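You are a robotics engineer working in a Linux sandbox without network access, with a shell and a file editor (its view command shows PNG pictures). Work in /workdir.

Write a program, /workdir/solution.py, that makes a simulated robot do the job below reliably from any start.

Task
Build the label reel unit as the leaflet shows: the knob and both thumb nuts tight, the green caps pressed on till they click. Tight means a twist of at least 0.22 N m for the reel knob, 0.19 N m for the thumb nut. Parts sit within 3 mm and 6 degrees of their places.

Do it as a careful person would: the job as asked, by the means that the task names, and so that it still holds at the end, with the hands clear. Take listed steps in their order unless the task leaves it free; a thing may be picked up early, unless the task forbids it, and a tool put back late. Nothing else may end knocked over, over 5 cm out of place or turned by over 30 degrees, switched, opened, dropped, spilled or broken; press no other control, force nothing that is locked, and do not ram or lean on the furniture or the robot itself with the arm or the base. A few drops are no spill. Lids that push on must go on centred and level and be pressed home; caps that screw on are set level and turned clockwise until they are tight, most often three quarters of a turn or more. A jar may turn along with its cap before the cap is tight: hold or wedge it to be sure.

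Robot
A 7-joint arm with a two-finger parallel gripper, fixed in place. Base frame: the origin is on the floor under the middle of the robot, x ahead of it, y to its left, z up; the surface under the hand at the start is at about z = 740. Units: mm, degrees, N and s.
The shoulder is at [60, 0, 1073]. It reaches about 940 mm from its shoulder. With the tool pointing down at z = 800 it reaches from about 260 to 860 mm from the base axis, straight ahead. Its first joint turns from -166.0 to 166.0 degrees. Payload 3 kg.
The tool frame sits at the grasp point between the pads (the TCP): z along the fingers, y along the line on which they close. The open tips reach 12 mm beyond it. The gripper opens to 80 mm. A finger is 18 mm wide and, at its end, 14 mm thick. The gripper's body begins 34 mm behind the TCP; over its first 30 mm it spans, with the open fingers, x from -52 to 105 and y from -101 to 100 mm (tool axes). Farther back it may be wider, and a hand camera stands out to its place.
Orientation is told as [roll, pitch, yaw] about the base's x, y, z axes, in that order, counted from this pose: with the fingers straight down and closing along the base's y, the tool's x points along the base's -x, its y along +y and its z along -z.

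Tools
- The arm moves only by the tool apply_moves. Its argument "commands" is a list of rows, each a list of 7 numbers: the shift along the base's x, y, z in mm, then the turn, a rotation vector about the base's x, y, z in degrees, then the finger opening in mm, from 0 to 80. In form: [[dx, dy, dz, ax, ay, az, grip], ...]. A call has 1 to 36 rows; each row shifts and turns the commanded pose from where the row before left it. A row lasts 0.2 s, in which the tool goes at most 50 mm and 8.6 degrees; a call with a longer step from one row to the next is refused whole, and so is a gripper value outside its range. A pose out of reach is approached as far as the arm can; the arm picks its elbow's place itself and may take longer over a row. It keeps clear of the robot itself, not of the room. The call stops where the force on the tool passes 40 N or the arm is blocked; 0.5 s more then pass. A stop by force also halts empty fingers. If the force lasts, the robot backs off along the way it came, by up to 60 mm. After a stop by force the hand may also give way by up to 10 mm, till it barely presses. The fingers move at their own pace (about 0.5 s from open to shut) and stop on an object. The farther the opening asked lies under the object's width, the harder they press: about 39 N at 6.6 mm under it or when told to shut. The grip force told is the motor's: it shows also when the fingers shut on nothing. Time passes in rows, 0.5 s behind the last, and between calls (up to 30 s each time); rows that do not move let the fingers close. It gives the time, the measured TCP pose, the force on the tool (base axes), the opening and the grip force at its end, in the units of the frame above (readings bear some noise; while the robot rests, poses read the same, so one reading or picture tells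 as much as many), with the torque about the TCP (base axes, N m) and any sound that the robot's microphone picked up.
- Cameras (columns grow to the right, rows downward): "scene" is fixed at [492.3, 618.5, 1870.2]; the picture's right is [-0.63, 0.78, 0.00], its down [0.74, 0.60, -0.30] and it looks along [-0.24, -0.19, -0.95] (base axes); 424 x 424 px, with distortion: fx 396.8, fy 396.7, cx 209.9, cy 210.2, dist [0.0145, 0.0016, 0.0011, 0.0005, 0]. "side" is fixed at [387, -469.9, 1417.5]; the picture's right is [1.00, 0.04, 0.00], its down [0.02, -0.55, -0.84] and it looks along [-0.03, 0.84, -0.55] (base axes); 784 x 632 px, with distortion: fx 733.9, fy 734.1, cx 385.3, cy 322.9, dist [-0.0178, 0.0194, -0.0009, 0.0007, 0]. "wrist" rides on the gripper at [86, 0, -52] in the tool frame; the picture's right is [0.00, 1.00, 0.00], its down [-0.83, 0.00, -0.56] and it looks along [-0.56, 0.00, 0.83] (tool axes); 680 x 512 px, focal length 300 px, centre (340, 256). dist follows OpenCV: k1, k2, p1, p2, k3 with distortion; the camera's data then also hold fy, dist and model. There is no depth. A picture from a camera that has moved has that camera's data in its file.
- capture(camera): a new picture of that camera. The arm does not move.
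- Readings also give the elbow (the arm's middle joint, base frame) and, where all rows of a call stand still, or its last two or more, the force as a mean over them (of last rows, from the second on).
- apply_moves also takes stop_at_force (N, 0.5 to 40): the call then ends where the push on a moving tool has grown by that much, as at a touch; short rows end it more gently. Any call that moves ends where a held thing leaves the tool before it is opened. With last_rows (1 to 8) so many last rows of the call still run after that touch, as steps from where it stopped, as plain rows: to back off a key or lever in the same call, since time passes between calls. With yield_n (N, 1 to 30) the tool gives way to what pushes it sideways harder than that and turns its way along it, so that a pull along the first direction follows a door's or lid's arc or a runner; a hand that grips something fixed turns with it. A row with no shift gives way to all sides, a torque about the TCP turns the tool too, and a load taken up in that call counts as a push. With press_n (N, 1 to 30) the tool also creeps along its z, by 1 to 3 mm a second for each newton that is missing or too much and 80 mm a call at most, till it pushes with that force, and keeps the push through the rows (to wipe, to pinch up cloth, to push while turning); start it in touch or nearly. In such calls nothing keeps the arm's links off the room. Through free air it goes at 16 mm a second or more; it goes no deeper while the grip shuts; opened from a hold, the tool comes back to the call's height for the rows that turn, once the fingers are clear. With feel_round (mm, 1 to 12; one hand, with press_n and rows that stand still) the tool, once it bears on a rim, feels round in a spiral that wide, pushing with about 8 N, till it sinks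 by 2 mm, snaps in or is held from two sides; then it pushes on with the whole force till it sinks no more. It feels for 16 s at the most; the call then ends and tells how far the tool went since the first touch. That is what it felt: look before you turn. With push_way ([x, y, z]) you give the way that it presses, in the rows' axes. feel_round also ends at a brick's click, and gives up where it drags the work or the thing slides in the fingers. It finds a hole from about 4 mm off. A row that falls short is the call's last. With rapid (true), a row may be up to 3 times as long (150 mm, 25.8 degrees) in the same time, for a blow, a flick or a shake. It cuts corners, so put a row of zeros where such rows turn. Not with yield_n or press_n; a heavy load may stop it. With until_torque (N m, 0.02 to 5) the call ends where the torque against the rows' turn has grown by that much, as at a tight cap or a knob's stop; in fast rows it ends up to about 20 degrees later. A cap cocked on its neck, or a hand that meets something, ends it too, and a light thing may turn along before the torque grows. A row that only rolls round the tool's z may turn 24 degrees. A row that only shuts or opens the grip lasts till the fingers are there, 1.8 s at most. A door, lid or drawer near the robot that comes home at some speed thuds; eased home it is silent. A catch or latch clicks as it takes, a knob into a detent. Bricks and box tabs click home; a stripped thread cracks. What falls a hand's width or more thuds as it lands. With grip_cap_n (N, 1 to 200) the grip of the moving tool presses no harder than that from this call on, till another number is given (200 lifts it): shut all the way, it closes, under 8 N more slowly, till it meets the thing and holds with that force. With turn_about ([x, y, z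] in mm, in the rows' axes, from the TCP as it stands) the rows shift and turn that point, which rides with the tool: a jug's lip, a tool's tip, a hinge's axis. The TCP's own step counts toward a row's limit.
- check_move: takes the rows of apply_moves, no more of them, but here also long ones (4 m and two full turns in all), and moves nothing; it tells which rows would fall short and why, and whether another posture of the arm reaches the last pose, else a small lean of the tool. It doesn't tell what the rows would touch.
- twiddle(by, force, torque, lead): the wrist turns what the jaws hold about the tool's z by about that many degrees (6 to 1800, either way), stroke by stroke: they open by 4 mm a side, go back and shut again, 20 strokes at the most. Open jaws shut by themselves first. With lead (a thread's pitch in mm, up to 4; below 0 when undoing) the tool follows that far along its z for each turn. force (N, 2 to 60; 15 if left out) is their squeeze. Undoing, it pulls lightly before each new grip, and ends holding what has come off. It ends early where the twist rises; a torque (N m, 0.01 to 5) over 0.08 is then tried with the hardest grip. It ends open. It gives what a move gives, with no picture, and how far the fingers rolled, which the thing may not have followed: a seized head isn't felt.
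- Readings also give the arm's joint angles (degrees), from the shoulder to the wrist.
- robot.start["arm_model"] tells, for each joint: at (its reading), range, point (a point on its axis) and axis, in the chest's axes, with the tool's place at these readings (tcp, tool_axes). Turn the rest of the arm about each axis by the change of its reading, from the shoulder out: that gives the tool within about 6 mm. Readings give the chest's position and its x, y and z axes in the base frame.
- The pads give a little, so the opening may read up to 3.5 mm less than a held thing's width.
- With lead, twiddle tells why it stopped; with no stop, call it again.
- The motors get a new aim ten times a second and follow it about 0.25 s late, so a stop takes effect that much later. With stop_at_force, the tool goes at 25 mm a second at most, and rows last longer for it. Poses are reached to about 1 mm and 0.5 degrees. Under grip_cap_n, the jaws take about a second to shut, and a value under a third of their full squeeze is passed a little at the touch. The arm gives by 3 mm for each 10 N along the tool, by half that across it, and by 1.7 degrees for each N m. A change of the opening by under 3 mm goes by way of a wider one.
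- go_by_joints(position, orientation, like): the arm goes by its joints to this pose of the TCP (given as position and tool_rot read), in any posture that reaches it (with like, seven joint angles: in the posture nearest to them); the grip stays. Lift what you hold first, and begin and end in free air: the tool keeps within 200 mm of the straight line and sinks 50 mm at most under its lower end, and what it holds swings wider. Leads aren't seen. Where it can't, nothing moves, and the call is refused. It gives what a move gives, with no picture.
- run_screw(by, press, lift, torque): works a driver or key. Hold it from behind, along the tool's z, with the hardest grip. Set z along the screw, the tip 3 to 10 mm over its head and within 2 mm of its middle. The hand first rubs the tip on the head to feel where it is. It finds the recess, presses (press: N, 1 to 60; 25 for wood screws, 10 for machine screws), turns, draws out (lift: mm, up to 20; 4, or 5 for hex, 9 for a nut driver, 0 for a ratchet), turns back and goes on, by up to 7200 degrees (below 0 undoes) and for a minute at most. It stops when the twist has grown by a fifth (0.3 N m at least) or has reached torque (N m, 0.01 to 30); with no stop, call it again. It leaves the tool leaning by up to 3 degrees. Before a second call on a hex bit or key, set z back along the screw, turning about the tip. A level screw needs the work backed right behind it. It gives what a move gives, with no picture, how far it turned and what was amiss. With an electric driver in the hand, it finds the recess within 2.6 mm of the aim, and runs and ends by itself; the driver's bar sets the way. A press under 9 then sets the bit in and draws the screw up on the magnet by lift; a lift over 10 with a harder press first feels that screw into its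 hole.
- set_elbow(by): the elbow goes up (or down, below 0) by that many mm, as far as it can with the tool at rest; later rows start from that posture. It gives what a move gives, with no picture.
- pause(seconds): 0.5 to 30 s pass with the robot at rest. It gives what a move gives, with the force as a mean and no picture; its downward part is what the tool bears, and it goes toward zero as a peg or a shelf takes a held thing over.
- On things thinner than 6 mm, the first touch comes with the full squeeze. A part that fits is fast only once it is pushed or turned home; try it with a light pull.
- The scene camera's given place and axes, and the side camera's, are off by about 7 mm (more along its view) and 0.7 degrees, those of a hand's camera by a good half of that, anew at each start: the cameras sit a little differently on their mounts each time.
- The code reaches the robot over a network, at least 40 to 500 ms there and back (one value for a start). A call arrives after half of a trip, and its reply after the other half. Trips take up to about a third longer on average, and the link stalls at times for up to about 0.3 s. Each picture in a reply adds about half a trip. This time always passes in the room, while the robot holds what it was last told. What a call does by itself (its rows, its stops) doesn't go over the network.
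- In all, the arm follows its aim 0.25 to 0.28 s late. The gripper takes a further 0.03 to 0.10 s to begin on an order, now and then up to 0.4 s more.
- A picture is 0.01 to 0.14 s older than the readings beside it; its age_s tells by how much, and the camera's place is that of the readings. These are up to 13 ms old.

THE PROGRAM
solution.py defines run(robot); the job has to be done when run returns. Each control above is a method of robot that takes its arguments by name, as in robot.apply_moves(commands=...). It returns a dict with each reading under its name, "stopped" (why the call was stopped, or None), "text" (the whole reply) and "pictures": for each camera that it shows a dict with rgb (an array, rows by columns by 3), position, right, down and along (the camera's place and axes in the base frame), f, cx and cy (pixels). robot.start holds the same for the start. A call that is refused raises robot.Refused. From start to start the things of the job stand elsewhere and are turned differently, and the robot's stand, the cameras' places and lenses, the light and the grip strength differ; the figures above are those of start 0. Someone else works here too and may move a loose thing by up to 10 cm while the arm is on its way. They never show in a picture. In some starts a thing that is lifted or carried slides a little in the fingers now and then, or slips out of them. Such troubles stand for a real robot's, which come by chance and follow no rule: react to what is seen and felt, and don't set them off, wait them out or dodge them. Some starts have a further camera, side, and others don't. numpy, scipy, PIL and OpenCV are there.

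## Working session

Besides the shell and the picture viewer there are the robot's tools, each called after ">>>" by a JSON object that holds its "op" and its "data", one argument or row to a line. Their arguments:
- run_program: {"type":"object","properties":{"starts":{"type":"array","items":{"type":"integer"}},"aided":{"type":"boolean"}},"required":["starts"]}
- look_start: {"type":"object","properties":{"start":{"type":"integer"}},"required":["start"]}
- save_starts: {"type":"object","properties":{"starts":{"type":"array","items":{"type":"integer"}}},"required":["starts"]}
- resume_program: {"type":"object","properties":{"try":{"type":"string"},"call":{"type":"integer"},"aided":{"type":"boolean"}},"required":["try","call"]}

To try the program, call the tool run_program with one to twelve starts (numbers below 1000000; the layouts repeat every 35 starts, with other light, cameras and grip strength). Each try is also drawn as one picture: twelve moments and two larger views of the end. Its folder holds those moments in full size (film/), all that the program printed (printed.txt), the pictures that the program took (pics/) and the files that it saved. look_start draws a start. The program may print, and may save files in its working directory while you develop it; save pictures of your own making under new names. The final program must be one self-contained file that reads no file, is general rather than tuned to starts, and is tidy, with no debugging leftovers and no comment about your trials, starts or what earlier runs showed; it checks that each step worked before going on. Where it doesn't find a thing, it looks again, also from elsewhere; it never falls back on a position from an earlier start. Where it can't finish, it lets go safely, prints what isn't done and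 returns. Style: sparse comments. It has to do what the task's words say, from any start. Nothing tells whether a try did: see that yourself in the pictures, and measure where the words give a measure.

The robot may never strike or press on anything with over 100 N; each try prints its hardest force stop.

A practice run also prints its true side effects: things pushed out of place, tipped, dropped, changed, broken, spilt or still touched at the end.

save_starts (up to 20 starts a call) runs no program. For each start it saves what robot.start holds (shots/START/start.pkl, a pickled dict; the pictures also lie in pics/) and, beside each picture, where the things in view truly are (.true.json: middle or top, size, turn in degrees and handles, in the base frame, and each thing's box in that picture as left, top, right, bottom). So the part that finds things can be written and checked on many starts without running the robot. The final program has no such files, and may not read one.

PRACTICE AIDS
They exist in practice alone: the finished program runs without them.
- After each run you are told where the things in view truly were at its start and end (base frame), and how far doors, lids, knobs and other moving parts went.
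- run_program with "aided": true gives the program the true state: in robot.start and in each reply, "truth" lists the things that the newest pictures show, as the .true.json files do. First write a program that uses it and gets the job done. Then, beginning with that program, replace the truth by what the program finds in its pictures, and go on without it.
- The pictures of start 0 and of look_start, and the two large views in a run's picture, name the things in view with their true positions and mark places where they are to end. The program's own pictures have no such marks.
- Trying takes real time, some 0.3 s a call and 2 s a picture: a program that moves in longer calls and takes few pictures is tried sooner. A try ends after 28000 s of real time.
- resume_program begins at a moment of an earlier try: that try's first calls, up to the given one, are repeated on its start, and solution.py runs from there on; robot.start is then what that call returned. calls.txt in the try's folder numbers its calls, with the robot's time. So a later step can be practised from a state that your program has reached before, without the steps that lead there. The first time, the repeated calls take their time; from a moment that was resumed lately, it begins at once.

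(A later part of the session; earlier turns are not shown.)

```bash
cd /workdir; cat dev/src/60_worker.py
```

```text
class Worker:
    """Finds, takes and carries parts without touching anything else."""
    SURVEY = ((-270, 130), (-270, -110), (50, -170), (330, -110), (330, 140), (30, 150))
    SQUEEZE = 30.0

    def __init__(self, robot):
        self.robot, self.arm = robot, Arm(robot)
        self.planner = Planner(self.arm)
        self.bench = self.part = self.held = None

    def move(self, frames):
        stop = self.arm.follow(frames)
        if stop:
            raise Trouble(f"the arm was stopped on its way ({stop})")

    def outline(self):
        """Points of the hand and of what it holds, in the tool frame."""
        points = hand_points(round(self.arm.width if self.part else max(self.arm.width, self.arm.grip)))
        return np.concatenate([*points, self.held.outward(self.part.kind.skin)] if self.part else points)

    def travel(self, goal):
        for _ in range(3):
            self.move(self.route(goal))
            if self.arm.is_at(hand_frame(goal)):
                return
            log("  NOT THERE", self.arm.hand.origin - goal[:3], self.arm.reply["joint angles"])  #dev
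            self.arm.aim = self.arm.hand
        raise Trouble("the arm does not reach its goal")

    def route(self, goal):
        """Frames that lead straight up as far as needed, over, and straight down to goal."""
        arm, start = self.arm, self.arm.pose
        path = arm.arc(start, goal)
        if self.bench is not None:
            relief, outline = self.bench.relief(self.part), self.outline()
            relief.raise_to(self.bench.z + 60)
            for height in np.arange(min(start[2], goal[2]), 1200, 12):
                first, last = raised(start, max(start[2], height)), raised(goal, max(goal[2], height))
                path = [first] + arm.arc(first, last)
                if all(relief.clearance(hand_frame(pose).outward(outline), 30) > 24 for pose in path):
                    break
        frames = [hand_frame(pose) for pose in path]
        frames = arm.line(arm.aim, frames[0], 30) + frames + arm.line(frames[-1], hand_frame(goal), 25)
        return frames + frames[-1:]

    def look_at(self, target, distance=280, roll=0, pitch=25):
        pose = self.arm.viewpoint(target, distance, roll, pitch)
        if self.bench is not None:
            relief, outline = self.bench.relief(self.part), self.outline()
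            while relief.clearance(hand_frame(pose).outward(outline), 30) < 20:
                distance += 20
                pose = self.arm.viewpoint(target, distance, roll, pitch)
        self.travel(pose)
        self.arm.raise_elbow()
        return self.arm.look()

    def find_plate(self):
        """Finds the plate, and sets the wrist camera right by views of it from all sides."""
        arm = self.arm
        views = [View(picture, arm.hand if name == "wrist" else None)
                 for name, picture in self.robot.start["pictures"].items()]
        guesses = sorted((match_plate(view, (200, 0), 750, 6.0, 6) for view in views), key=lambda guess: -guess[0])
        places = [plate.origin for score, plate in guesses if score > 0.4]
        places += [np.array([*(arm.shoulder + 600 * turn("z", azimuth)[:, 0])[:2], BENCH_Z]) for azimuth in (60, 25, -10, 95)]
        for place in places:
            score, plate = match_plate(self.look_at(place, 420, 0, 30), place, 250, 4.0, 3)
            if score < 0.5:
                continue
            views = [self.look_at(plate.origin, 380, 0, 30)]
            _, plate = match_plate(views[0], plate.origin, 30, 2.5, 2)
            plate, _, share = fit_plate(views, plate, arm.mount, (5, 3))
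            log("plate", score, share)  #dev
            if share < 0.3:
                continue
            for sight in ((270, -70, 12), (250, 0, 0), (260, 80, 30), (260, 170, 8)):
                views.append(self.look_at(plate.origin + 15 * UP, *sight))
            fits = []
            for shift in [np.zeros(3), *5 * circle(6)]:
                fits.append(fit_plate(views, Frame(plate.origin + shift, plate.axes), arm.mount, (12, 8, 8, 5, 3, 2)))
                if fits[-1][2] > 0.72:
                    break
            plate, mount, share = fit_plate(views, *max(fits, key=lambda fit: fit[2])[:2], (2, 1.5))
            self.travel(arm.viewpoint(plate.origin, 380, 90, 20))
            log("plate", plate.origin, plate.yaw, "mount", mount, share)  #dev
            if share > 0.55:
                arm.mount = mount
                return plate, views
        raise Trouble("the base plate was not found")

    def scan(self, plate, again=0):
        """Views of the whole bench; each further scan looks from other places."""
        shift = 50 * min(again, 1) * turn("z", 100 * again)[:, 0]
        return [self.look_at(plate.outward(np.add([x, y, -PLATE_HEIGHT], shift)), 400 if y > 145 else 350, 0, 25)
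                for x, y in self.SURVEY]

    def survey(self):
        plate, views = self.find_plate()
        views += self.scan(plate)
        bench = self.bench = Bench(plate, views)
        for again in range(3):
            if again:
                views = self.classified(self.scan(plate, again)) + views[:5]
            for kind in KINDS:
                for _ in range(kind.count - sum(part.kind is kind for part in bench.parts)):
                    frame = bench.find(kind, views)
                    if frame is not None:
                        bench.parts.append(Part(kind, frame))
            if len(bench.parts) == sum(kind.count for kind in KINDS):
                break
        bench.add_clutter()

    def classified(self, views):
        for view in views:
            view.classify(self.bench.colour)
        return views

    def examine(self, part):
        """Looks at the part from three sides to see how it lies; gives the views."""
        sights = ((220, -75, -5), (220, 110, 0), (230, 0, 20))
        views = self.classified([self.look_at(part.middle, *sight) for sight in sights])
        sure, frame = self.bench.identify(part, views)
        found = sure < 0.8 and self.bench.find(part.kind, views, (part.middle, 100), part, 0.4)
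        if found:
            part.frame = found
            sure, frame = max((sure, frame), self.bench.identify(part, views), key=lambda entry: entry[0])
        log("  examined", sure, frame.outward(part.kind.middle), "axis", frame.axes[:, 2] * 10, told(self.arm, part.kind, frame))  #dev
        if part.convinced(sure, 0.7):
            part.frame = frame
        part.doubtful = part.missing
        return views

    def recover(self, part):
        """Looks for a missing part: round its last place first, then all over the bench."""
        views, place, bench = [], part.middle, self.bench
        for again in range(4):
            if again < 2:
                sights = (((380, 0, 25), (300, 70, 10)), ((300, -70, 10), (300, 150, 15)))[again]
                views += self.classified([self.look_at(place, *sight) for sight in sights])
            else:
                views += self.classified(self.scan(bench.plate, again))
            frame = bench.find(part.kind, views, (place, 2000), part, 0.4)
            if frame is not None:
                part.frame = frame
                views += self.examine(part)
                if not part.missing:
                    return
        raise Trouble(f"the {part.kind.name} is nowhere to be seen")

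    def sight(self, part):
        """A fresh view of the part and of its neighbours."""
        for _ in range(4):
            if part.missing:
                self.recover(part)
            view, = self.examine(part)[-1:] if part.doubtful else self.classified([self.look_at(part.middle)])
            self.bench.follow(view)
            if not part.missing and not part.doubtful:
                return view
        raise Trouble(f"the {part.kind.name} could not be made out")

    def close_look(self, part, pose, view, relief):
        """Measures the part's place from above the grasp; tells whether it is still there."""
        arm, bench, kind = self.arm, self.bench, part.kind
        outline = part.frame.outward(kind.corners)
        for lift in (40, 70, 110):
            if relief.hides(outline + UP, hand_frame(pose).outward(LENS) + lift * UP).mean() < 0.4:
                break
        self.travel(raised(pose, pose[2] + lift))
        close, = self.classified([arm.look()])
        before = part.frame
        bench.follow(close)
        if part.missing or np.linalg.norm(part.frame.origin - before.origin) > 8:
            return False
        _, seen = colour_match(kind, part.frame, [close], np.zeros((1, 3)), 2.0, relief)
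        sure, frame = bench.settle(kind, part.frame, [close] if seen[0] > 0.6 else [view], relief)
        log("  near", sure, seen[0], frame.origin - before.origin, frame.origin[2] - bench.z)  #dev
        part.frame = frame
        return part.convinced(sure, 0.62)

    def take(self, part, grasp, view):
        """Grips the part and lifts it; tells whether that worked."""
        arm, kind, planned, pose = self.arm, part.kind, part.frame, grasp.pose
        log("  plan", grasp.cost, self.bench.plate.inward(pose[:3]), "pitch", pose[4], "roll", arm.roll(pose), grasp.opening)  #dev
        arm.grip = grasp.opening
        if not self.close_look(part, pose, view, self.bench.relief(part)):
            return False
        relief, spin = self.bench.relief(part), bearing(part.frame.axes @ planned.axes[0])
        place = part.middle + turn("z", spin) @ (pose[:3] - planned.outward(kind.middle))
        pose = hand_pose(place, pose[3] + spin, *pose[4:])
        part.failed_grasps.append(pose)
        if not self.planner.room(relief, raised(pose, pose[2] + 1), grasp.opening):
            return False
        above, close = (hand_frame(raised(pose, pose[2] + lift)) for lift in (32, 5))
        self.move(arm.line(arm.aim, above, 10))
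        stop = arm.follow(arm.line(above, close, 4) + arm.line(close, hand_frame(pose), 1.5), stop_at_force=7)
        if arm.hand.origin[2] < pose[2] + (2.5 if stop else 5):
            if stop:
                arm.shift(1.5 * UP)
            arm.set_grip(0, grip_cap_n=self.SQUEEZE)
            arm.rest()
            width = kind.width(arm.hand.axes[:, 1] @ part.frame.axes)
            log("  grip", arm.width, "of", width, arm.reply["finger_force"], "at", arm.hand.origin - pose[:3], "j", np.round(arm.reply["joint angles"]).astype(int).tolist().__repr__())  #dev
            if -4.5 < arm.width - width < 1.5:
                self.part, self.held, arm.held_width = part, in_hand(part, arm.hand), arm.width
                part.failed_grasps, part.doubts = [], 0
                self.lift(relief)
                return True
            arm.set_grip(grasp.opening)
        state(self, "  MISSED")  #dev
        arm.shift(40 * UP)
        part.doubtful = True
        return False

    def lift(self, relief):
        """Lifts the part, sliding it out first if its rim lies under the plate."""
        arm, skin = self.arm, self.arm.hand.carry(self.held).outward(self.part.kind.skin) + 2 * UP
        plate = self.bench.plate

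        def covered(points):
            return (np.abs(plate.inward(points)[:, :2]) < np.add(PLATE_HALF, 4)).all(1).any()

        if self.part.kind is FLANGE and covered(skin) and skin[:, 2].min() < plate.origin[2] - 8:
            outline = arm.hand.outward(self.outline()) + 2 * UP
            ways = [(length, way) for length in range(6, 60, 4) for way in circle(24) if not covered(skin + length * way)]
            fouls = [sum((points[:, 2] < relief.under(points, 2)).sum()
                         for points in (outline + share * length * way for share in (0.5, 1.0))) + length / 10
                     for length, way in ways]
            length, way = ways[int(np.argmin(fouls))]
            log("  slide out", length, way, min(fouls))  #dev
            self.move(arm.line(arm.aim, Frame(arm.aim.origin + 2 * UP, arm.aim.axes), 2))
            arm.shift(length * way, 4, stop_at_force=8)
        self.move(arm.line(arm.aim, Frame(arm.aim.origin + 25 * UP, arm.aim.axes), 8))

    def check_hold(self):
        """Measures how the part sits in the fingers now."""
        arm, kind = self.arm, self.part.kind
        view, = self.classified([arm.look()])
        keep_hold(kind, self.held)  #dev
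        self.held = seen_hold(kind, self.held, view)

    def let_go(self, gap=6.0):
        arm = self.arm
        self.part.frame = arm.hand.carry(self.held)
        self.part = self.held = arm.held_width = None
        arm.set_grip(arm.width + 2 * gap + 2)
        arm.shift(30 * UP, 10)

    def lose(self):
        """Notes that the held part has fallen from the hand."""
        part, arm = self.part, self.arm
        log("  SLIPPED", self.bench.plate.inward(arm.hand.origin), "from", self.bench.plate.inward(part.middle))  #dev
        place = (arm.hand.origin + part.middle) / 2
        part.frame, part.missing = level_frame(*place[:2], self.bench.z, 0), True
        self.part = self.held = arm.held_width = None
        arm.grip = min(arm.width + 30, 80)
        arm.shift(30 * UP)
        arm.rest(2.0)

    def bottom(self):
        return self.arm.hand.outward(self.held.origin)

    def centre(self, point):
        """Brings the middle of the part's underside to point."""
        for tolerance in (0.5, 0.8, 1.2):
            self.arm.ease_to(Frame(self.arm.aim.origin + point - self.bottom(), self.arm.aim.axes))
            log("  centred", point - self.bottom())  #dev
            if np.linalg.norm((point - self.bottom())[:2]) < tolerance:
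                break

    def lower(self, z, stride=2.0, force=7.0):
        """Lowers the part till its underside is at z or it meets something."""
        return self.arm.shift((z - self.bottom()[2]) * UP, stride, stop_at_force=force)

    def set_down(self, suits, away_from=None):
        """Puts the held part on a free spot, turning it toward upright as far as the hand can."""
        arm, part = self.arm, self.part
        pose, frame = self.planner.parking(self.bench, part, self.held, suits, away_from)
        log("  set down", self.bench.plate.inward(pose[:3]), "pitch", pose[4], "roll", arm.roll(pose), "lean", angle_between(hand_frame(pose).axes @ self.held.axes[:, 2], UP))  #dev
        self.travel(raised(pose, pose[2] + 25))
        self.check_hold()
        pose[2] = max(pose[2], arm.hand.origin[2] + self.bench.z - arm.hand.carry(self.held).outward(part.kind.corners)[:, 2].min())
        if not arm.shift((pose[2] + 6 - arm.hand.origin[2]) * UP, 3, stop_at_force=7):
            arm.shift((pose[2] - 2 - arm.hand.origin[2]) * UP, 1.2, stop_at_force=5)
        part.doubtful = not part.upright or angle_between(arm.hand.axes @ self.held.axes[:, 2], UP) > 5
        log("  landed", arm.hand.origin - pose[:3], bool(arm.reply["stopped"]), np.round(arm.reply["joint angles"]).astype(int).tolist().__repr__())  #dev
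        self.let_go()
        part.frame = frame

    def push(self, part, pose, way, length):
        arm, length = self.arm, min(length, 120)
        log("  push", self.bench.plate.inward(pose[:3]), way, length, pose[4])  #dev
        arm.grip = 0.0
        self.travel(raised(pose, pose[2] + 30))
        if not arm.shift((pose[2] - arm.hand.origin[2]) * UP, 3, stop_at_force=7):
            arm.shift(length * way, 4, stop_at_force=10)
            gone = (arm.hand.origin - pose[:3]) @ way
            part.frame = Frame(part.frame.origin + max(gone - 6, 0) * way, part.frame.axes)
            arm.shift(-4 * way)
        arm.shift(40 * UP)
        part.doubtful = True

    def make_room(self, part, suits):
        """Moves a neighbour that is in the hand's way, or else pushes the part out."""
        bench, planner = self.bench, self.planner
        for other in sorted(bench.parts, key=lambda other: np.linalg.norm(other.middle - part.middle))[1:5]:
            if not other.fitted and planner.plan(part, suits, bench.relief(part, other)).pose is not None:
                view = self.sight(other)
                grasp = planner.plan(other, is_level, bench.relief(other))
                if grasp.pose is not None:
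                    log("  neighbour", other.kind.name)  #dev
                    if self.take(other, grasp, view):
                        self.set_down(is_level, part.middle)
                    return
        shove = planner.shove(bench, part, suits)
        if shove is None:
            raise Trouble(f"the hand cannot get at the {part.kind.name}")
        self.push(part, *shove)

    def fetch(self, part, suits):
        """Takes the part in a way that suits, if need be after standing it up or putting it somewhere else."""
        for _ in range(10):
            view = self.sight(part)
            grasp = self.planner.plan(part, suits, self.bench.relief(part))
            if grasp.pose is None:
                self.make_room(part, suits)
            elif self.take(part, grasp, view):
                if suits(self.held):
                    return
                self.set_down(suits)
        raise Trouble(f"the {part.kind.name} could not be taken")

    def back_off(self):
        """Lifts the hand clear and puts down what it holds."""
        arm = self.arm
        try:
            arm.aim = Frame(arm.hand.origin, hand_axes(*arm.pose[3:]))
            if self.part is None:
                arm.set_grip(max(arm.grip, arm.width + 10))
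            arm.shift(50 * UP, 10)
            if self.part is not None:
                self.set_down(is_level)
        except Slipped:
            self.lose()
```

```bash
cd /workdir; cat dev/src/00_head.py dev/src/30_arm.py dev/src/55_grasp.py
```

```text
"""Builds the label reel unit, step by step as its leaflet shows.

Lengths are in mm and angles in degrees. A hand pose is [x, y, z, yaw, pitch, cant].
"""
import collections
import functools
import itertools

import cv2
import numpy as np
from scipy.optimize import least_squares
from scipy.spatial.transform import Rotation

UP = np.array([0.0, 0.0, 1.0])
FINGERS_DOWN = np.diag([-1.0, 1.0, -1.0])
LENS = np.array([86.0, 0.0, -52.0])
LENS_AXIS = np.array([-0.562, 0.0, 0.827])
BENCH_Z = 740.0

# The base plate, from the middle of its top: x to the right, y away from its label.
PLATE_HALF = (129.8, 74.9)
PLATE_HEIGHT = 20.0
LABEL = (-5.1, 95.1, -70.1, -55.9)
SPINDLE = (-75.0, 15.0)
DRIVE_SHAFT, PRESSURE_SHAFT = (50.75, -35.0), (76.25, -35.0)
GUIDE_SHAFTS = ((30.0, 45.0), (100.0, 45.0))
POSTS = ((15.0, -35.0), (112.0, -35.0))
PINS = ((-76.0, -58.0), (-54.0, -58.0))
SHAFTS = (DRIVE_SHAFT, PRESSURE_SHAFT) + GUIDE_SHAFTS
SPINDLE_TOP, SPINDLE_SHOULDER = 114.5, 97.5
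SHAFT_TOP, POST_TOP, STUD_TOP, PIN_TOP = 77.0, 68.0, 95.5, 16.0


class Trouble(Exception):
    """A step did not go as it should."""


class Slipped(Trouble):
    """The part has left the fingers."""


def turn(axis, angle):
    return Rotation.from_euler(axis, angle, degrees=True).as_matrix()


def hand_axes(yaw, pitch, cant=0.0):
    return turn("ZYX", np.transpose([yaw, pitch, cant])) @ FINGERS_DOWN


def wrap(angle, period=360.0):
    return (angle + period / 2) % period - period / 2


def bearing(vector):
    return np.degrees(np.arctan2(vector[1], vector[0]))


def unit(vectors):
    return vectors / (np.linalg.norm(vectors, axis=-1, keepdims=True) + 1e-12)


def angle_between(first, second):
    return np.degrees(np.arccos(np.clip((unit(first) * unit(second)).sum(-1), -1, 1)))


def swing(start, end):
    """The least turn that takes one direction to another."""
    return Rotation.from_rotvec(unit(np.cross(start, end)) * angle_between(start, end), degrees=True).as_matrix()


def circle(count, phase=0.0):
    angles = phase + np.arange(count) * 2 * np.pi / count
    return np.stack([np.cos(angles), np.sin(angles), 0 * angles], axis=1)


class Frame:
    def __init__(self, origin, axes):
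        self.origin, self.axes = np.array(origin, float), np.array(axes, float)

    @property
    def yaw(self):
        return bearing(self.axes[:, 0])

    def outward(self, points):
        return np.asarray(points, float) @ self.axes.T + self.origin

    def inward(self, points):
        return (np.asarray(points, float) - self.origin) @ self.axes

    def carry(self, frame):
        return Frame(self.outward(frame.origin), self.axes @ frame.axes)

    def locate(self, frame):
        return Frame(self.inward(frame.origin), self.axes.T @ frame.axes)


def level_frame(x, y, z, yaw):
    return Frame([x, y, z], turn("z", yaw))


def hand_pose(point, yaw, pitch, cant=0.0):
    return np.array([*point, yaw, pitch, cant])


def hand_frame(pose):
    return Frame(pose[:3], hand_axes(*pose[3:]))


def raised(pose, z):
    return np.array([*pose[:2], z, *pose[3:]])
class Arm:
    """Moves the hand by poses and keeps track of what it was last told."""
    ROLL_RANGE = (-95.0, 197.0)
    UPPER_ARM, FOREARM = 326.6, 392.8

    def __init__(self, robot):
        self.robot = robot
        start = robot.start
        self.shoulder = np.add(start["chest position"], start["arm_model"]["point"][0])
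        self.mount = np.zeros(6)
        self.grip, self.sounds, self.held_width = 80.0, "", None
        self.read(start, adopt=True)
        _ARM[0] = self  #dev

    def read(self, reply, adopt=False):
        self.reply = reply
        if _ARM[0] and (reply.get("stopped") and "as was asked" not in reply["stopped"] or reply.get("heard")):  #dev
            log("    [", (reply["stopped"] or "")[8:90], reply.get("heard", ""), reply.get("stops so far", ""), "]")  #dev
        self.hand = Frame(reply["position"], turn("xyz", reply["tool_rot"]) @ FINGERS_DOWN)
        self.width = reply["width"]
        self.sounds += " " + str(reply.get("heard", ""))
        self.force = np.array(reply.get("mean force", reply["force"]))
        if adopt or "commanded pose is now" in reply["text"]:
            self.aim = self.hand
        return reply

    def check_grip(self):
        if self.held_width and (self.width < self.held_width - 5 or "left the tool" in (self.reply["stopped"] or "")):
            self.held_width = None
            raise Slipped("it slipped out of the fingers")

    @property
    def pose(self):
        return hand_pose(self.aim.origin, *Rotation.from_matrix(self.aim.axes @ FINGERS_DOWN).as_euler("ZYX", degrees=True))

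    def azimuth(self, point):
        return bearing((point[..., :2] - self.shoulder[:2]).T)

    def radius(self, point):
        return np.linalg.norm(point[..., :2] - self.shoulder[:2], axis=-1)

    def roll(self, pose):
        """How far the wrist is turned from having the camera on the robot's side."""
        middle = np.mean(self.ROLL_RANGE)
        return wrap(pose[..., 3] - self.azimuth(pose) - middle) + middle

    def wrist(self, pose):
        """The wrist joint's place, from the shoulder."""
        way = hand_axes(*pose.T[3:])[..., 2]
        outward = pose[..., :3] - 207 * way - self.shoulder
        return outward - 88 * unit(outward - (outward * way).sum(-1, keepdims=True) * way)

    def stretch(self, pose):
        """How far the wrist joint is beyond its greatest distance from the shoulder."""
        return np.linalg.norm(self.wrist(pose), axis=-1) - self.UPPER_ARM - self.FOREARM + 3.5

    def reaches(self, pose):
        """Whether the arm can take this pose, or each of these poses."""
        wrist, way, roll = self.wrist(pose), hand_axes(*pose.T[3:])[..., 2], self.roll(pose)
        span, ahead = np.linalg.norm(wrist, axis=-1), unit(wrist * [1, 1, 0])
        inner = np.arccos(np.minimum((span ** 2 + self.FOREARM ** 2 - self.UPPER_ARM ** 2) / (2 * span * self.FOREARM), 1))
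        slope = (np.arcsin(wrist[..., 2] / span) - inner - np.radians(12))[..., None]
        bend = 90 - angle_between(way, np.sin(slope) * ahead - np.cos(slope) * UP)
        aside = np.abs(90 - angle_between(way, np.cross(UP, ahead)))
        near = np.minimum(self.radius(pose), self.radius(pose[..., :3] - 207 * way)) < 270
        turns = (roll >= self.ROLL_RANGE[0] + aside / 2) & (roll <= self.ROLL_RANGE[1] - aside / 2)
        return (self.stretch(pose) <= 0) & ~near & turns & (bend > 0.7 * aside - 22)

    def drawn_in(self, pose, spare=0.0):
        pose = pose.copy()
        while self.stretch(pose) > -spare and self.radius(pose) > 400:
            pose[:2] -= 4 * unit(pose[:2] - self.shoulder[:2])
        return pose

    def rows(self, frames):
        rows, last = [], self.aim
        for frame in frames:
            twist = Rotation.from_matrix(frame.axes @ last.axes.T).as_rotvec(degrees=True)
            rows.append([*map(float, frame.origin - last.origin), *map(float, twist), float(self.grip)])
            last = frame
        return rows

    def follow(self, frames, **options):
        """Runs one row for each frame; tells why it stopped, if it did."""
        frames = [step for last, frame in zip([self.aim] + frames, frames) for step in self.line(last, frame, 48, 8.4)]
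        for first in range(0, len(frames), 36):
            batch, start = frames[first:first + 36], self.aim
            rows = self.rows(batch)
            self.aim = batch[-1]
            stop = self.read(self.robot.apply_moves(commands=rows, **options))["stopped"]
            if stop and "on the row's line" in stop:
                way = unit(batch[-1].origin - start.origin)
                self.aim = Frame(start.origin + ((self.hand.origin - start.origin) @ way) * way, start.axes)
            elif stop:
                self.aim = self.hand
            self.check_grip()
            if stop:
                return stop
        return None

    @staticmethod
    def line(start, end, stride, sweep=5.0):
        twist = Rotation.from_matrix(end.axes @ start.axes.T).as_rotvec(degrees=True)
        count = int(max(np.linalg.norm(end.origin - start.origin) / stride, np.linalg.norm(twist) / sweep)) + 1
        return [Frame(start.origin + share * (end.origin - start.origin),
                      Rotation.from_rotvec(share * twist, degrees=True).as_matrix() @ start.axes)
                for share in np.arange(1, count + 1) / count]

    def shift(self, vector, stride=20.0, **options):
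        return self.follow(self.line(self.aim, Frame(self.aim.origin + vector, self.aim.axes), stride), **options)

    def set_grip(self, opening, **options):
        self.grip = float(np.clip(opening, 0, 80))
        return self.follow([self.aim] * 3, **options)

    def press(self, force, rows=8, **options):
        """Pushes straight down with this force."""
        rows = self.rows([self.aim] * rows)
        self.read(self.robot.apply_moves(commands=rows, press_n=force, push_way=[0, 0, -1], **options), adopt=True)
        self.check_grip()

    def is_at(self, frame):
        twist = Rotation.from_matrix(frame.axes @ self.hand.axes.T).magnitude()
        return np.linalg.norm(frame.origin - self.hand.origin) < 6 and twist < np.radians(2)

    def arc(self, start, end, stride=40.0):
        """Poses from start to end, swung round the shoulder so that the wrist stays in its range."""
        def polar(pose):
            return np.array([self.azimuth(pose), self.radius(pose), pose[2], self.roll(pose), *pose[4:]])

        first = polar(start)
        first[3] = wrap(first[3] + self.reply["joint angles"][6]) - self.reply["joint angles"][6]
        change = polar(end) - first
        length = np.linalg.norm([np.radians(change[0]) * max(first[1], first[1] + change[1]), *change[1:3]])
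        count = int(max(length / stride, np.linalg.norm([change[0] + change[3], *change[4:]]) / 7.0)) + 1
        poses = []
        for share in (np.arange(count) + 0.5) / count:
            azimuth, radius, z, roll, *lean = first + share * change
            place = self.shoulder[:2] + radius * turn("z", azimuth)[:2, 0]
            poses.append(self.drawn_in(hand_pose([*place, z], azimuth + roll, *lean)))
        return poses + [end]

    def rest(self, seconds=0.5):
        self.read(self.robot.pause(seconds=seconds))
        self.check_grip()

    def ease_to(self, frame):
        """Spirals in on a nearby frame, which keeps the joints from sticking short of it."""
        self.follow([Frame(frame.origin + size * turn("z", 90 * k)[:, 0], frame.axes)
                     for k, size in enumerate(np.linspace(2.2, 0, 12))])
        self.aim = Frame(self.hand.origin, frame.axes)

    def raise_elbow(self):
        if abs(self.reply["joint angles"][2]) > 35:
            self.read(self.robot.set_elbow(by=300))
            log("  elbow", self.reply["joint angles"], self.hand.origin - self.aim.origin)  #dev

    def look(self):
        self.rest()
        if np.linalg.norm(self.hand.origin - self.aim.origin) > 1.8:
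            self.aim = Frame(self.hand.origin, self.aim.axes)
        reply = self.robot.capture(camera="wrist")
        self.sounds += " " + str(reply.get("heard", ""))
        self.truth = reply.get("truth")  #dev
        view = View(reply["pictures"]["wrist"], self.hand, self.width)
        view.camera = view.corrected(self.mount)
        keep(view)  #dev
        return view

    def viewpoint(self, target, distance, roll, pitch):
        """The pose that shows target in the middle of the wrist picture, or as nearly as the arm can."""
        def aimed(lean):
            yaw = self.azimuth(target) + roll
            pose = hand_pose(target - hand_axes(yaw, lean) @ (LENS + distance * LENS_AXIS), yaw, lean)
            pose[3] += np.clip(self.roll(pose), *np.add(self.ROLL_RANGE, (5, -15))) - self.roll(pose)
            return pose

        for lean in sorted(np.arange(-15, 41, 5.0), key=lambda lean: abs(lean - pitch)):
            pose = aimed(pitch if abs(lean - pitch) < 2.6 else lean)
            if self.reaches(pose) and self.stretch(pose) < -15 and self.radius(pose) > 340:
                return pose
        pose = aimed(pitch)
        pose[:2] += unit(pose[:2] - self.shoulder[:2]) * max(0.0, 340 - self.radius(pose))
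        return self.drawn_in(pose, 15)
Grasp = collections.namedtuple("Grasp", "cost pose opening")
NO_GRASP = Grasp(np.inf, None, None)


def pose_for(held, point, yaw):
    """The hand pose that stands the held part upright on point."""
    pitch = np.degrees(np.arctan2(held.axes[0, 2], -held.axes[2, 2]))
    return hand_pose(point - hand_axes(yaw, pitch) @ held.origin, yaw, pitch)


def any_hold(held):
    return True


def is_level(held):
    """Whether the part stands straight between the pads, on the tool's axis."""
    return held.axes[2, 2] < -np.cos(np.radians(4)) and abs(held.origin[0]) < 2.5


def in_hand(part, hand):
    """The part's frame in the hand once the pads have squared it, with its symmetries taken out."""
    kind, held = part.kind, hand.locate(part.frame)
    axes = kind.squared(held.axes, np.array([0.0, 1.0, 0.0]))
    if abs(axes[1, 2]) < 0.5:
        spin = 90 - bearing(axes[1])
        axes = axes @ turn("z", -spin if kind.round else round(spin / 90) % 2 * 90 - spin)
    if kind.two_way and axes[2, 2] > 0:
        axes = axes @ turn("y", 180)
    return kind.about(held.outward(kind.middle) * [1, 0, 1], axes)


def seen_hold(kind, held, view):
    """The part's place in the hand as the view shows it; it stays as it was unless the view clearly says otherwise."""
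    hand, frame = view.hand, view.hand.carry(held)
    freedom = np.zeros((3, 6))
    freedom[:2, :3] = hand.axes.T[[0, 2]] * 0.5
    freedom[2, 3:] = hand.axes[:, 1]
    slides = [-slide * UP for slide in (0, 4, 8, 12, 16)] + [side * hand.axes[:, 0] for side in (-10, -5, 5, 10)]
    fits = [fit_edges(kind, Frame(frame.origin + slide, frame.axes), [view], 4 * freedom, (10, 6, 3, 1.5)) for slide in slides]
    moved, share = max(fits, key=lambda fit: fit[1])
    _, unmoved = fit_edges(kind, frame, [view], freedom, (3, 2, 1.5))
    log("  hold", unmoved, hand.locate(moved).origin - held.origin, angle_between(moved.axes[:, 2], frame.axes[:, 2]), share, "SLID" * int(share > unmoved + 0.17))  #dev
    return hand.locate(moved) if share > unmoved + 0.17 else held


def landing(kind, held):
    """How to put the held part down as nearly upright as can be: (cost, the hand's pitch, the TCP's height)."""
    pitches = np.arange(-60.0, 65.0, 2.0)
    ups = np.stack([np.sin(np.radians(pitches)), 0 * pitches, -np.cos(np.radians(pitches))], axis=1)
    part, fingers, body = (-(points @ ups.T).min(0) for points in (held.outward(kind.corners), *hand_points(0)))
    heights = np.max([part, fingers + 1.5, body + 4.5], axis=0)
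    ups = ups @ held.axes
    faces = kind.face(ups)
    tilts = angle_between(faces, ups)
    costs = 60 * (1 - faces[:, 2]) + np.minimum(tilts / 4 + tilts ** 2 / 30, 35) + 1.5 * (heights - part) + np.abs(pitches) / 20
    best = np.argmin(costs + 100 * (tilts > 27))
    return costs[best], pitches[best], heights[best]


class Planner:
    """Works out how the hand can get at things."""
    ROOM_COSTS = {0: np.inf, 2: 13, 4: 5, 8: 1.5, 14: 0}

    def __init__(self, arm):
        self.arm = arm

    def room(self, relief, pose, opening):
        """The sideways margin that the hand keeps as it comes straight down to pose; 0 if it would touch."""
        fingers, body = map(hand_frame(pose).outward, hand_points(round(opening)))
        wrist = self.arm.shoulder + self.arm.wrist(pose)
        body = np.concatenate([body, wrist + 70 * circle(12) - 30 * UP, wrist + 35 * circle(6) - 70 * UP])
        best = 0
        for margin, wider in ((2, 3), (4, 7), (8, 11), (14, 17)):
            if relief.clearance(fingers, margin) < 1.5 or relief.clearance(body, wider) < 2 + margin / 3:
                break
            best = margin
        return best

    def poses(self, part, relief, cramped):
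        """Hand poses round the part, with their costs and skews; in a cramped place also canted and off-centre ones."""
        kind, frame, solid = part.kind, part.frame, part.kind.solids[-1]
        if part.upright:
            anchors = [(frame.outward((kind.hold + extra) * UP), extra) for extra in (0.0, 2.0, 4.5)]
        else:
            inset = min(9.0, (solid.high - solid.low) / 2)
            levels = {solid.low + inset, solid.high - inset, (solid.low + solid.high) / 2}
            anchors = [(frame.outward(level * UP) + rise * UP, rise / 3) for level in levels for rise in (3, 6, 9)]
        offsets = (0,) if not cramped else np.arange(-52, 53, 13) if kind is BAR else (0, 3, -3, 6, -6)
        level_axis = frame.axes[:, 2 if kind.round else np.argmin(np.abs(frame.axes[2]))]
        yaws = np.arange(0, 360, 7.5) + (0 if kind.round and part.upright else bearing(level_axis))
        angles = np.array(list(itertools.product(yaws, np.arange(-35, 51, 5.0), (0, 5, -5, 10, -10) if cramped else (0,))))
        axes = hand_axes(*angles.T)
        across = axes[..., 1] @ frame.axes
        skews = angle_between(across, kind.face(across))
        fit = (skews < 13 + angle_between(frame.axes[2], kind.face(frame.axes[2])) / 2) & (kind.width(across) < 68)
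        angles, axes, skews = angles[fit], axes[fit], skews[fit]
        ahead = unit(np.cross(axes[..., 1], UP))
        samples = np.concatenate([points[::9] for points in hand_points(round(kind.width(across).min() + 5))])
        spine = frame.outward(np.arange(solid.low + 1, solid.high - 1)[-25:, None] * UP)
        found = []
        for (anchor, extra), offset in itertools.product(anchors, offsets if fit.any() else ()):
            poses = np.hstack([anchor + offset * ahead, angles])
            costs = extra + abs(offset) / (8 if kind is BAR else 1.5) + skews / 1.5 + np.abs(angles[:, 1]) / 6
            costs += np.abs(self.arm.roll(poses)) / 60
            costs += sum(8 * (np.abs(wrap(angles[:, 0] - failed[3])) < 20) for failed in part.failed_grasps)
            good = self.arm.reaches(poses) & (np.abs((anchor - part.middle) @ axes[..., 1].T) < 4 + 40 * part.upright)
            if kind.round and part.upright:
                x, _, z = np.moveaxis((spine - poses[:, None, :3]) @ axes, -1, 0)
                good &= ((np.abs(x) < 8) & (z < 11)).sum(1) > 3 + kind.radius / 60 * np.abs(angles[:, 2])
            good[good] = relief.clearance(poses[good, None, :3] + samples @ axes[good].transpose(0, 2, 1), 2) > 1.5
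            found += zip(costs[good], poses[good], skews[good])
        return sorted(found, key=lambda entry: entry[0])

    def plan(self, part, suits, relief, thorough=True):
        """The best grasp; one that does not suit the part's seat costs more, as the part must be put down again."""
        kind, best = part.kind, NO_GRASP
        for cramped in (False, True):
            if cramped and (not thorough or best.cost < (18 if part.upright else np.inf)):
                break
            weighed = 0
            for cost, pose, skew in self.poses(part, relief, cramped):
                if cost >= best.cost or cramped and weighed > 300:
                    break
                hand = hand_frame(pose)
                width = kind.width(hand.axes[:, 1] @ part.frame.axes) + skew / 3
                openings = [(extra + self.ROOM_COSTS[self.room(relief, pose, opening)], opening)
                            for extra, opening in ((0, min(width + 16, 80)), (4, width + 8), (11, width + 5))]
                extra, opening = min(openings)
                if cost + extra >= best.cost:
                    continue
                held, weighed = in_hand(part, hand), weighed + 1
                if held.outward(kind.corners)[:, 2].min() > -31:
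                    cost += extra + (0 if suits(held) else 12 + landing(kind, held)[0])
                    cost += 3 * relief.hides(part.middle[None], hand.outward(LENS) + 40 * UP)[0]
                    best = min(best, Grasp(cost, pose, opening), key=lambda grasp: grasp.cost)
        return best

    def parking(self, bench, part, held, suits, away_from=None):
        """Where to put the held part down so that it can be taken better: the hand's pose, and the part's frame."""
        arm, kind, relief = self.arm, part.kind, bench.relief(part)
        for finished in bench.unit:
            relief.add_part(*finished)
        _, pitch, height = landing(kind, held)
        spots = bench.plate.outward(ground_grid((-355, -205), (445, 150), 25.0, -PLATE_HEIGHT).reshape(-1, 3))
        spots = spots[(relief.under(spots, int(min(kind.radius, 20)) + 20) < bench.z + 1) & (np.abs(arm.radius(spots) - 560) < 190)]
        crowding = 6 * (relief.under(spots, 70) > bench.z + 10) + np.linalg.norm(spots - arm.hand.origin, axis=1) / 50
        if away_from is not None:
            crowding += 20 * (np.linalg.norm(spots - away_from, axis=1) < 170)
        options, roll = [], arm.roll(arm.pose)
        for index in np.argsort(crowding):
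            for change in (0, 45, -45, 90, -90, 135, -135, 180):
                yaw = arm.azimuth(spots[index]) + roll + change
                axes = hand_axes(yaw, pitch)
                pose = hand_pose([*(spots[index] - axes @ held.outward(kind.middle))[:2], bench.z + height], yaw, pitch)
                frame = kind.resting(spots[index], kind.squared(axes @ held.axes, UP))
                skin = frame.outward(kind.skin)
                if (relief.under(skin, 14) > bench.z + 1).any() or not bench.covers(2 * skin - spots[index]).all():
                    continue
                margin = arm.reaches(pose) and self.room(relief, raised(pose, pose[2] + 4), arm.width + 14)
                if margin >= 4:
                    grasp = self.plan(Part(kind, frame), suits, relief, thorough=False)
                    options.append((min(grasp.cost, 300) + crowding[index] + 3 * (margin < 8), pose, frame))
                    if grasp.cost < 4 or kind.round and frame.axes[2, 2] > 0.9:
                        break
            least = min((option[0] for option in options), default=np.inf)
            if least < crowding[index] + 4 or len(options) >= (12 if least < 300 else 60):
                break
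        if not options:
            raise Trouble(f"there is no free spot for the {kind.name}")
        return min(options, key=lambda option: option[0])[1:]

    def shove(self, bench, part, suits):
        """How to push the part to where it can be gripped: (starting pose, way, length), or None."""
        kind, frame, relief, crowded = part.kind, part.frame, bench.relief(part), bench.relief()
        skin, floor = frame.outward(kind.skin), bench.floor(part.middle[None])[0]
        pushes = collections.defaultdict(list)
        for angle in frame.yaw + np.arange(0, 360, 45 if kind.round else 90):
            way = turn("z", angle)[:, 0]
            back = ((part.middle - skin) @ way).max() + (22 if part.middle[2] < floor + 13 else 32)
            for aside, pitch, turned in itertools.product((0, 3, -3, 6, -6), sorted(np.arange(-30, 31, 2.5), key=abs), (90, -90, 0, 180)):
                place = part.middle - back * way + aside * np.cross(UP, way)
                pose = hand_pose([*place[:2], floor + 18 + abs(pitch) / 10], angle + turned, pitch)
                if self.arm.reaches(pose) and self.room(crowded, pose, 0):
                    pushes[angle].append(pose)
        for length, angle in itertools.product(range(15, 330, 15), pushes):
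            step = length * turn("z", angle)[:, 0]
            if (relief.under(skin + step, 2) > floor + 1).any() or not bench.covers(part.middle + step + 40 * unit(step)):
                pushes[angle] = []
            pushes[angle] = [pose for pose in pushes[angle]
                             if self.arm.reaches(pose + [*step, 0, 0, 0]) and self.room(relief, pose + [*step, 0, 0, 0], 0)]
            if pushes[angle] and self.plan(Part(kind, Frame(frame.origin + step, frame.axes)), suits, relief).pose is not None:
                return pushes[angle][0], unit(step), length + 20
        return None
```

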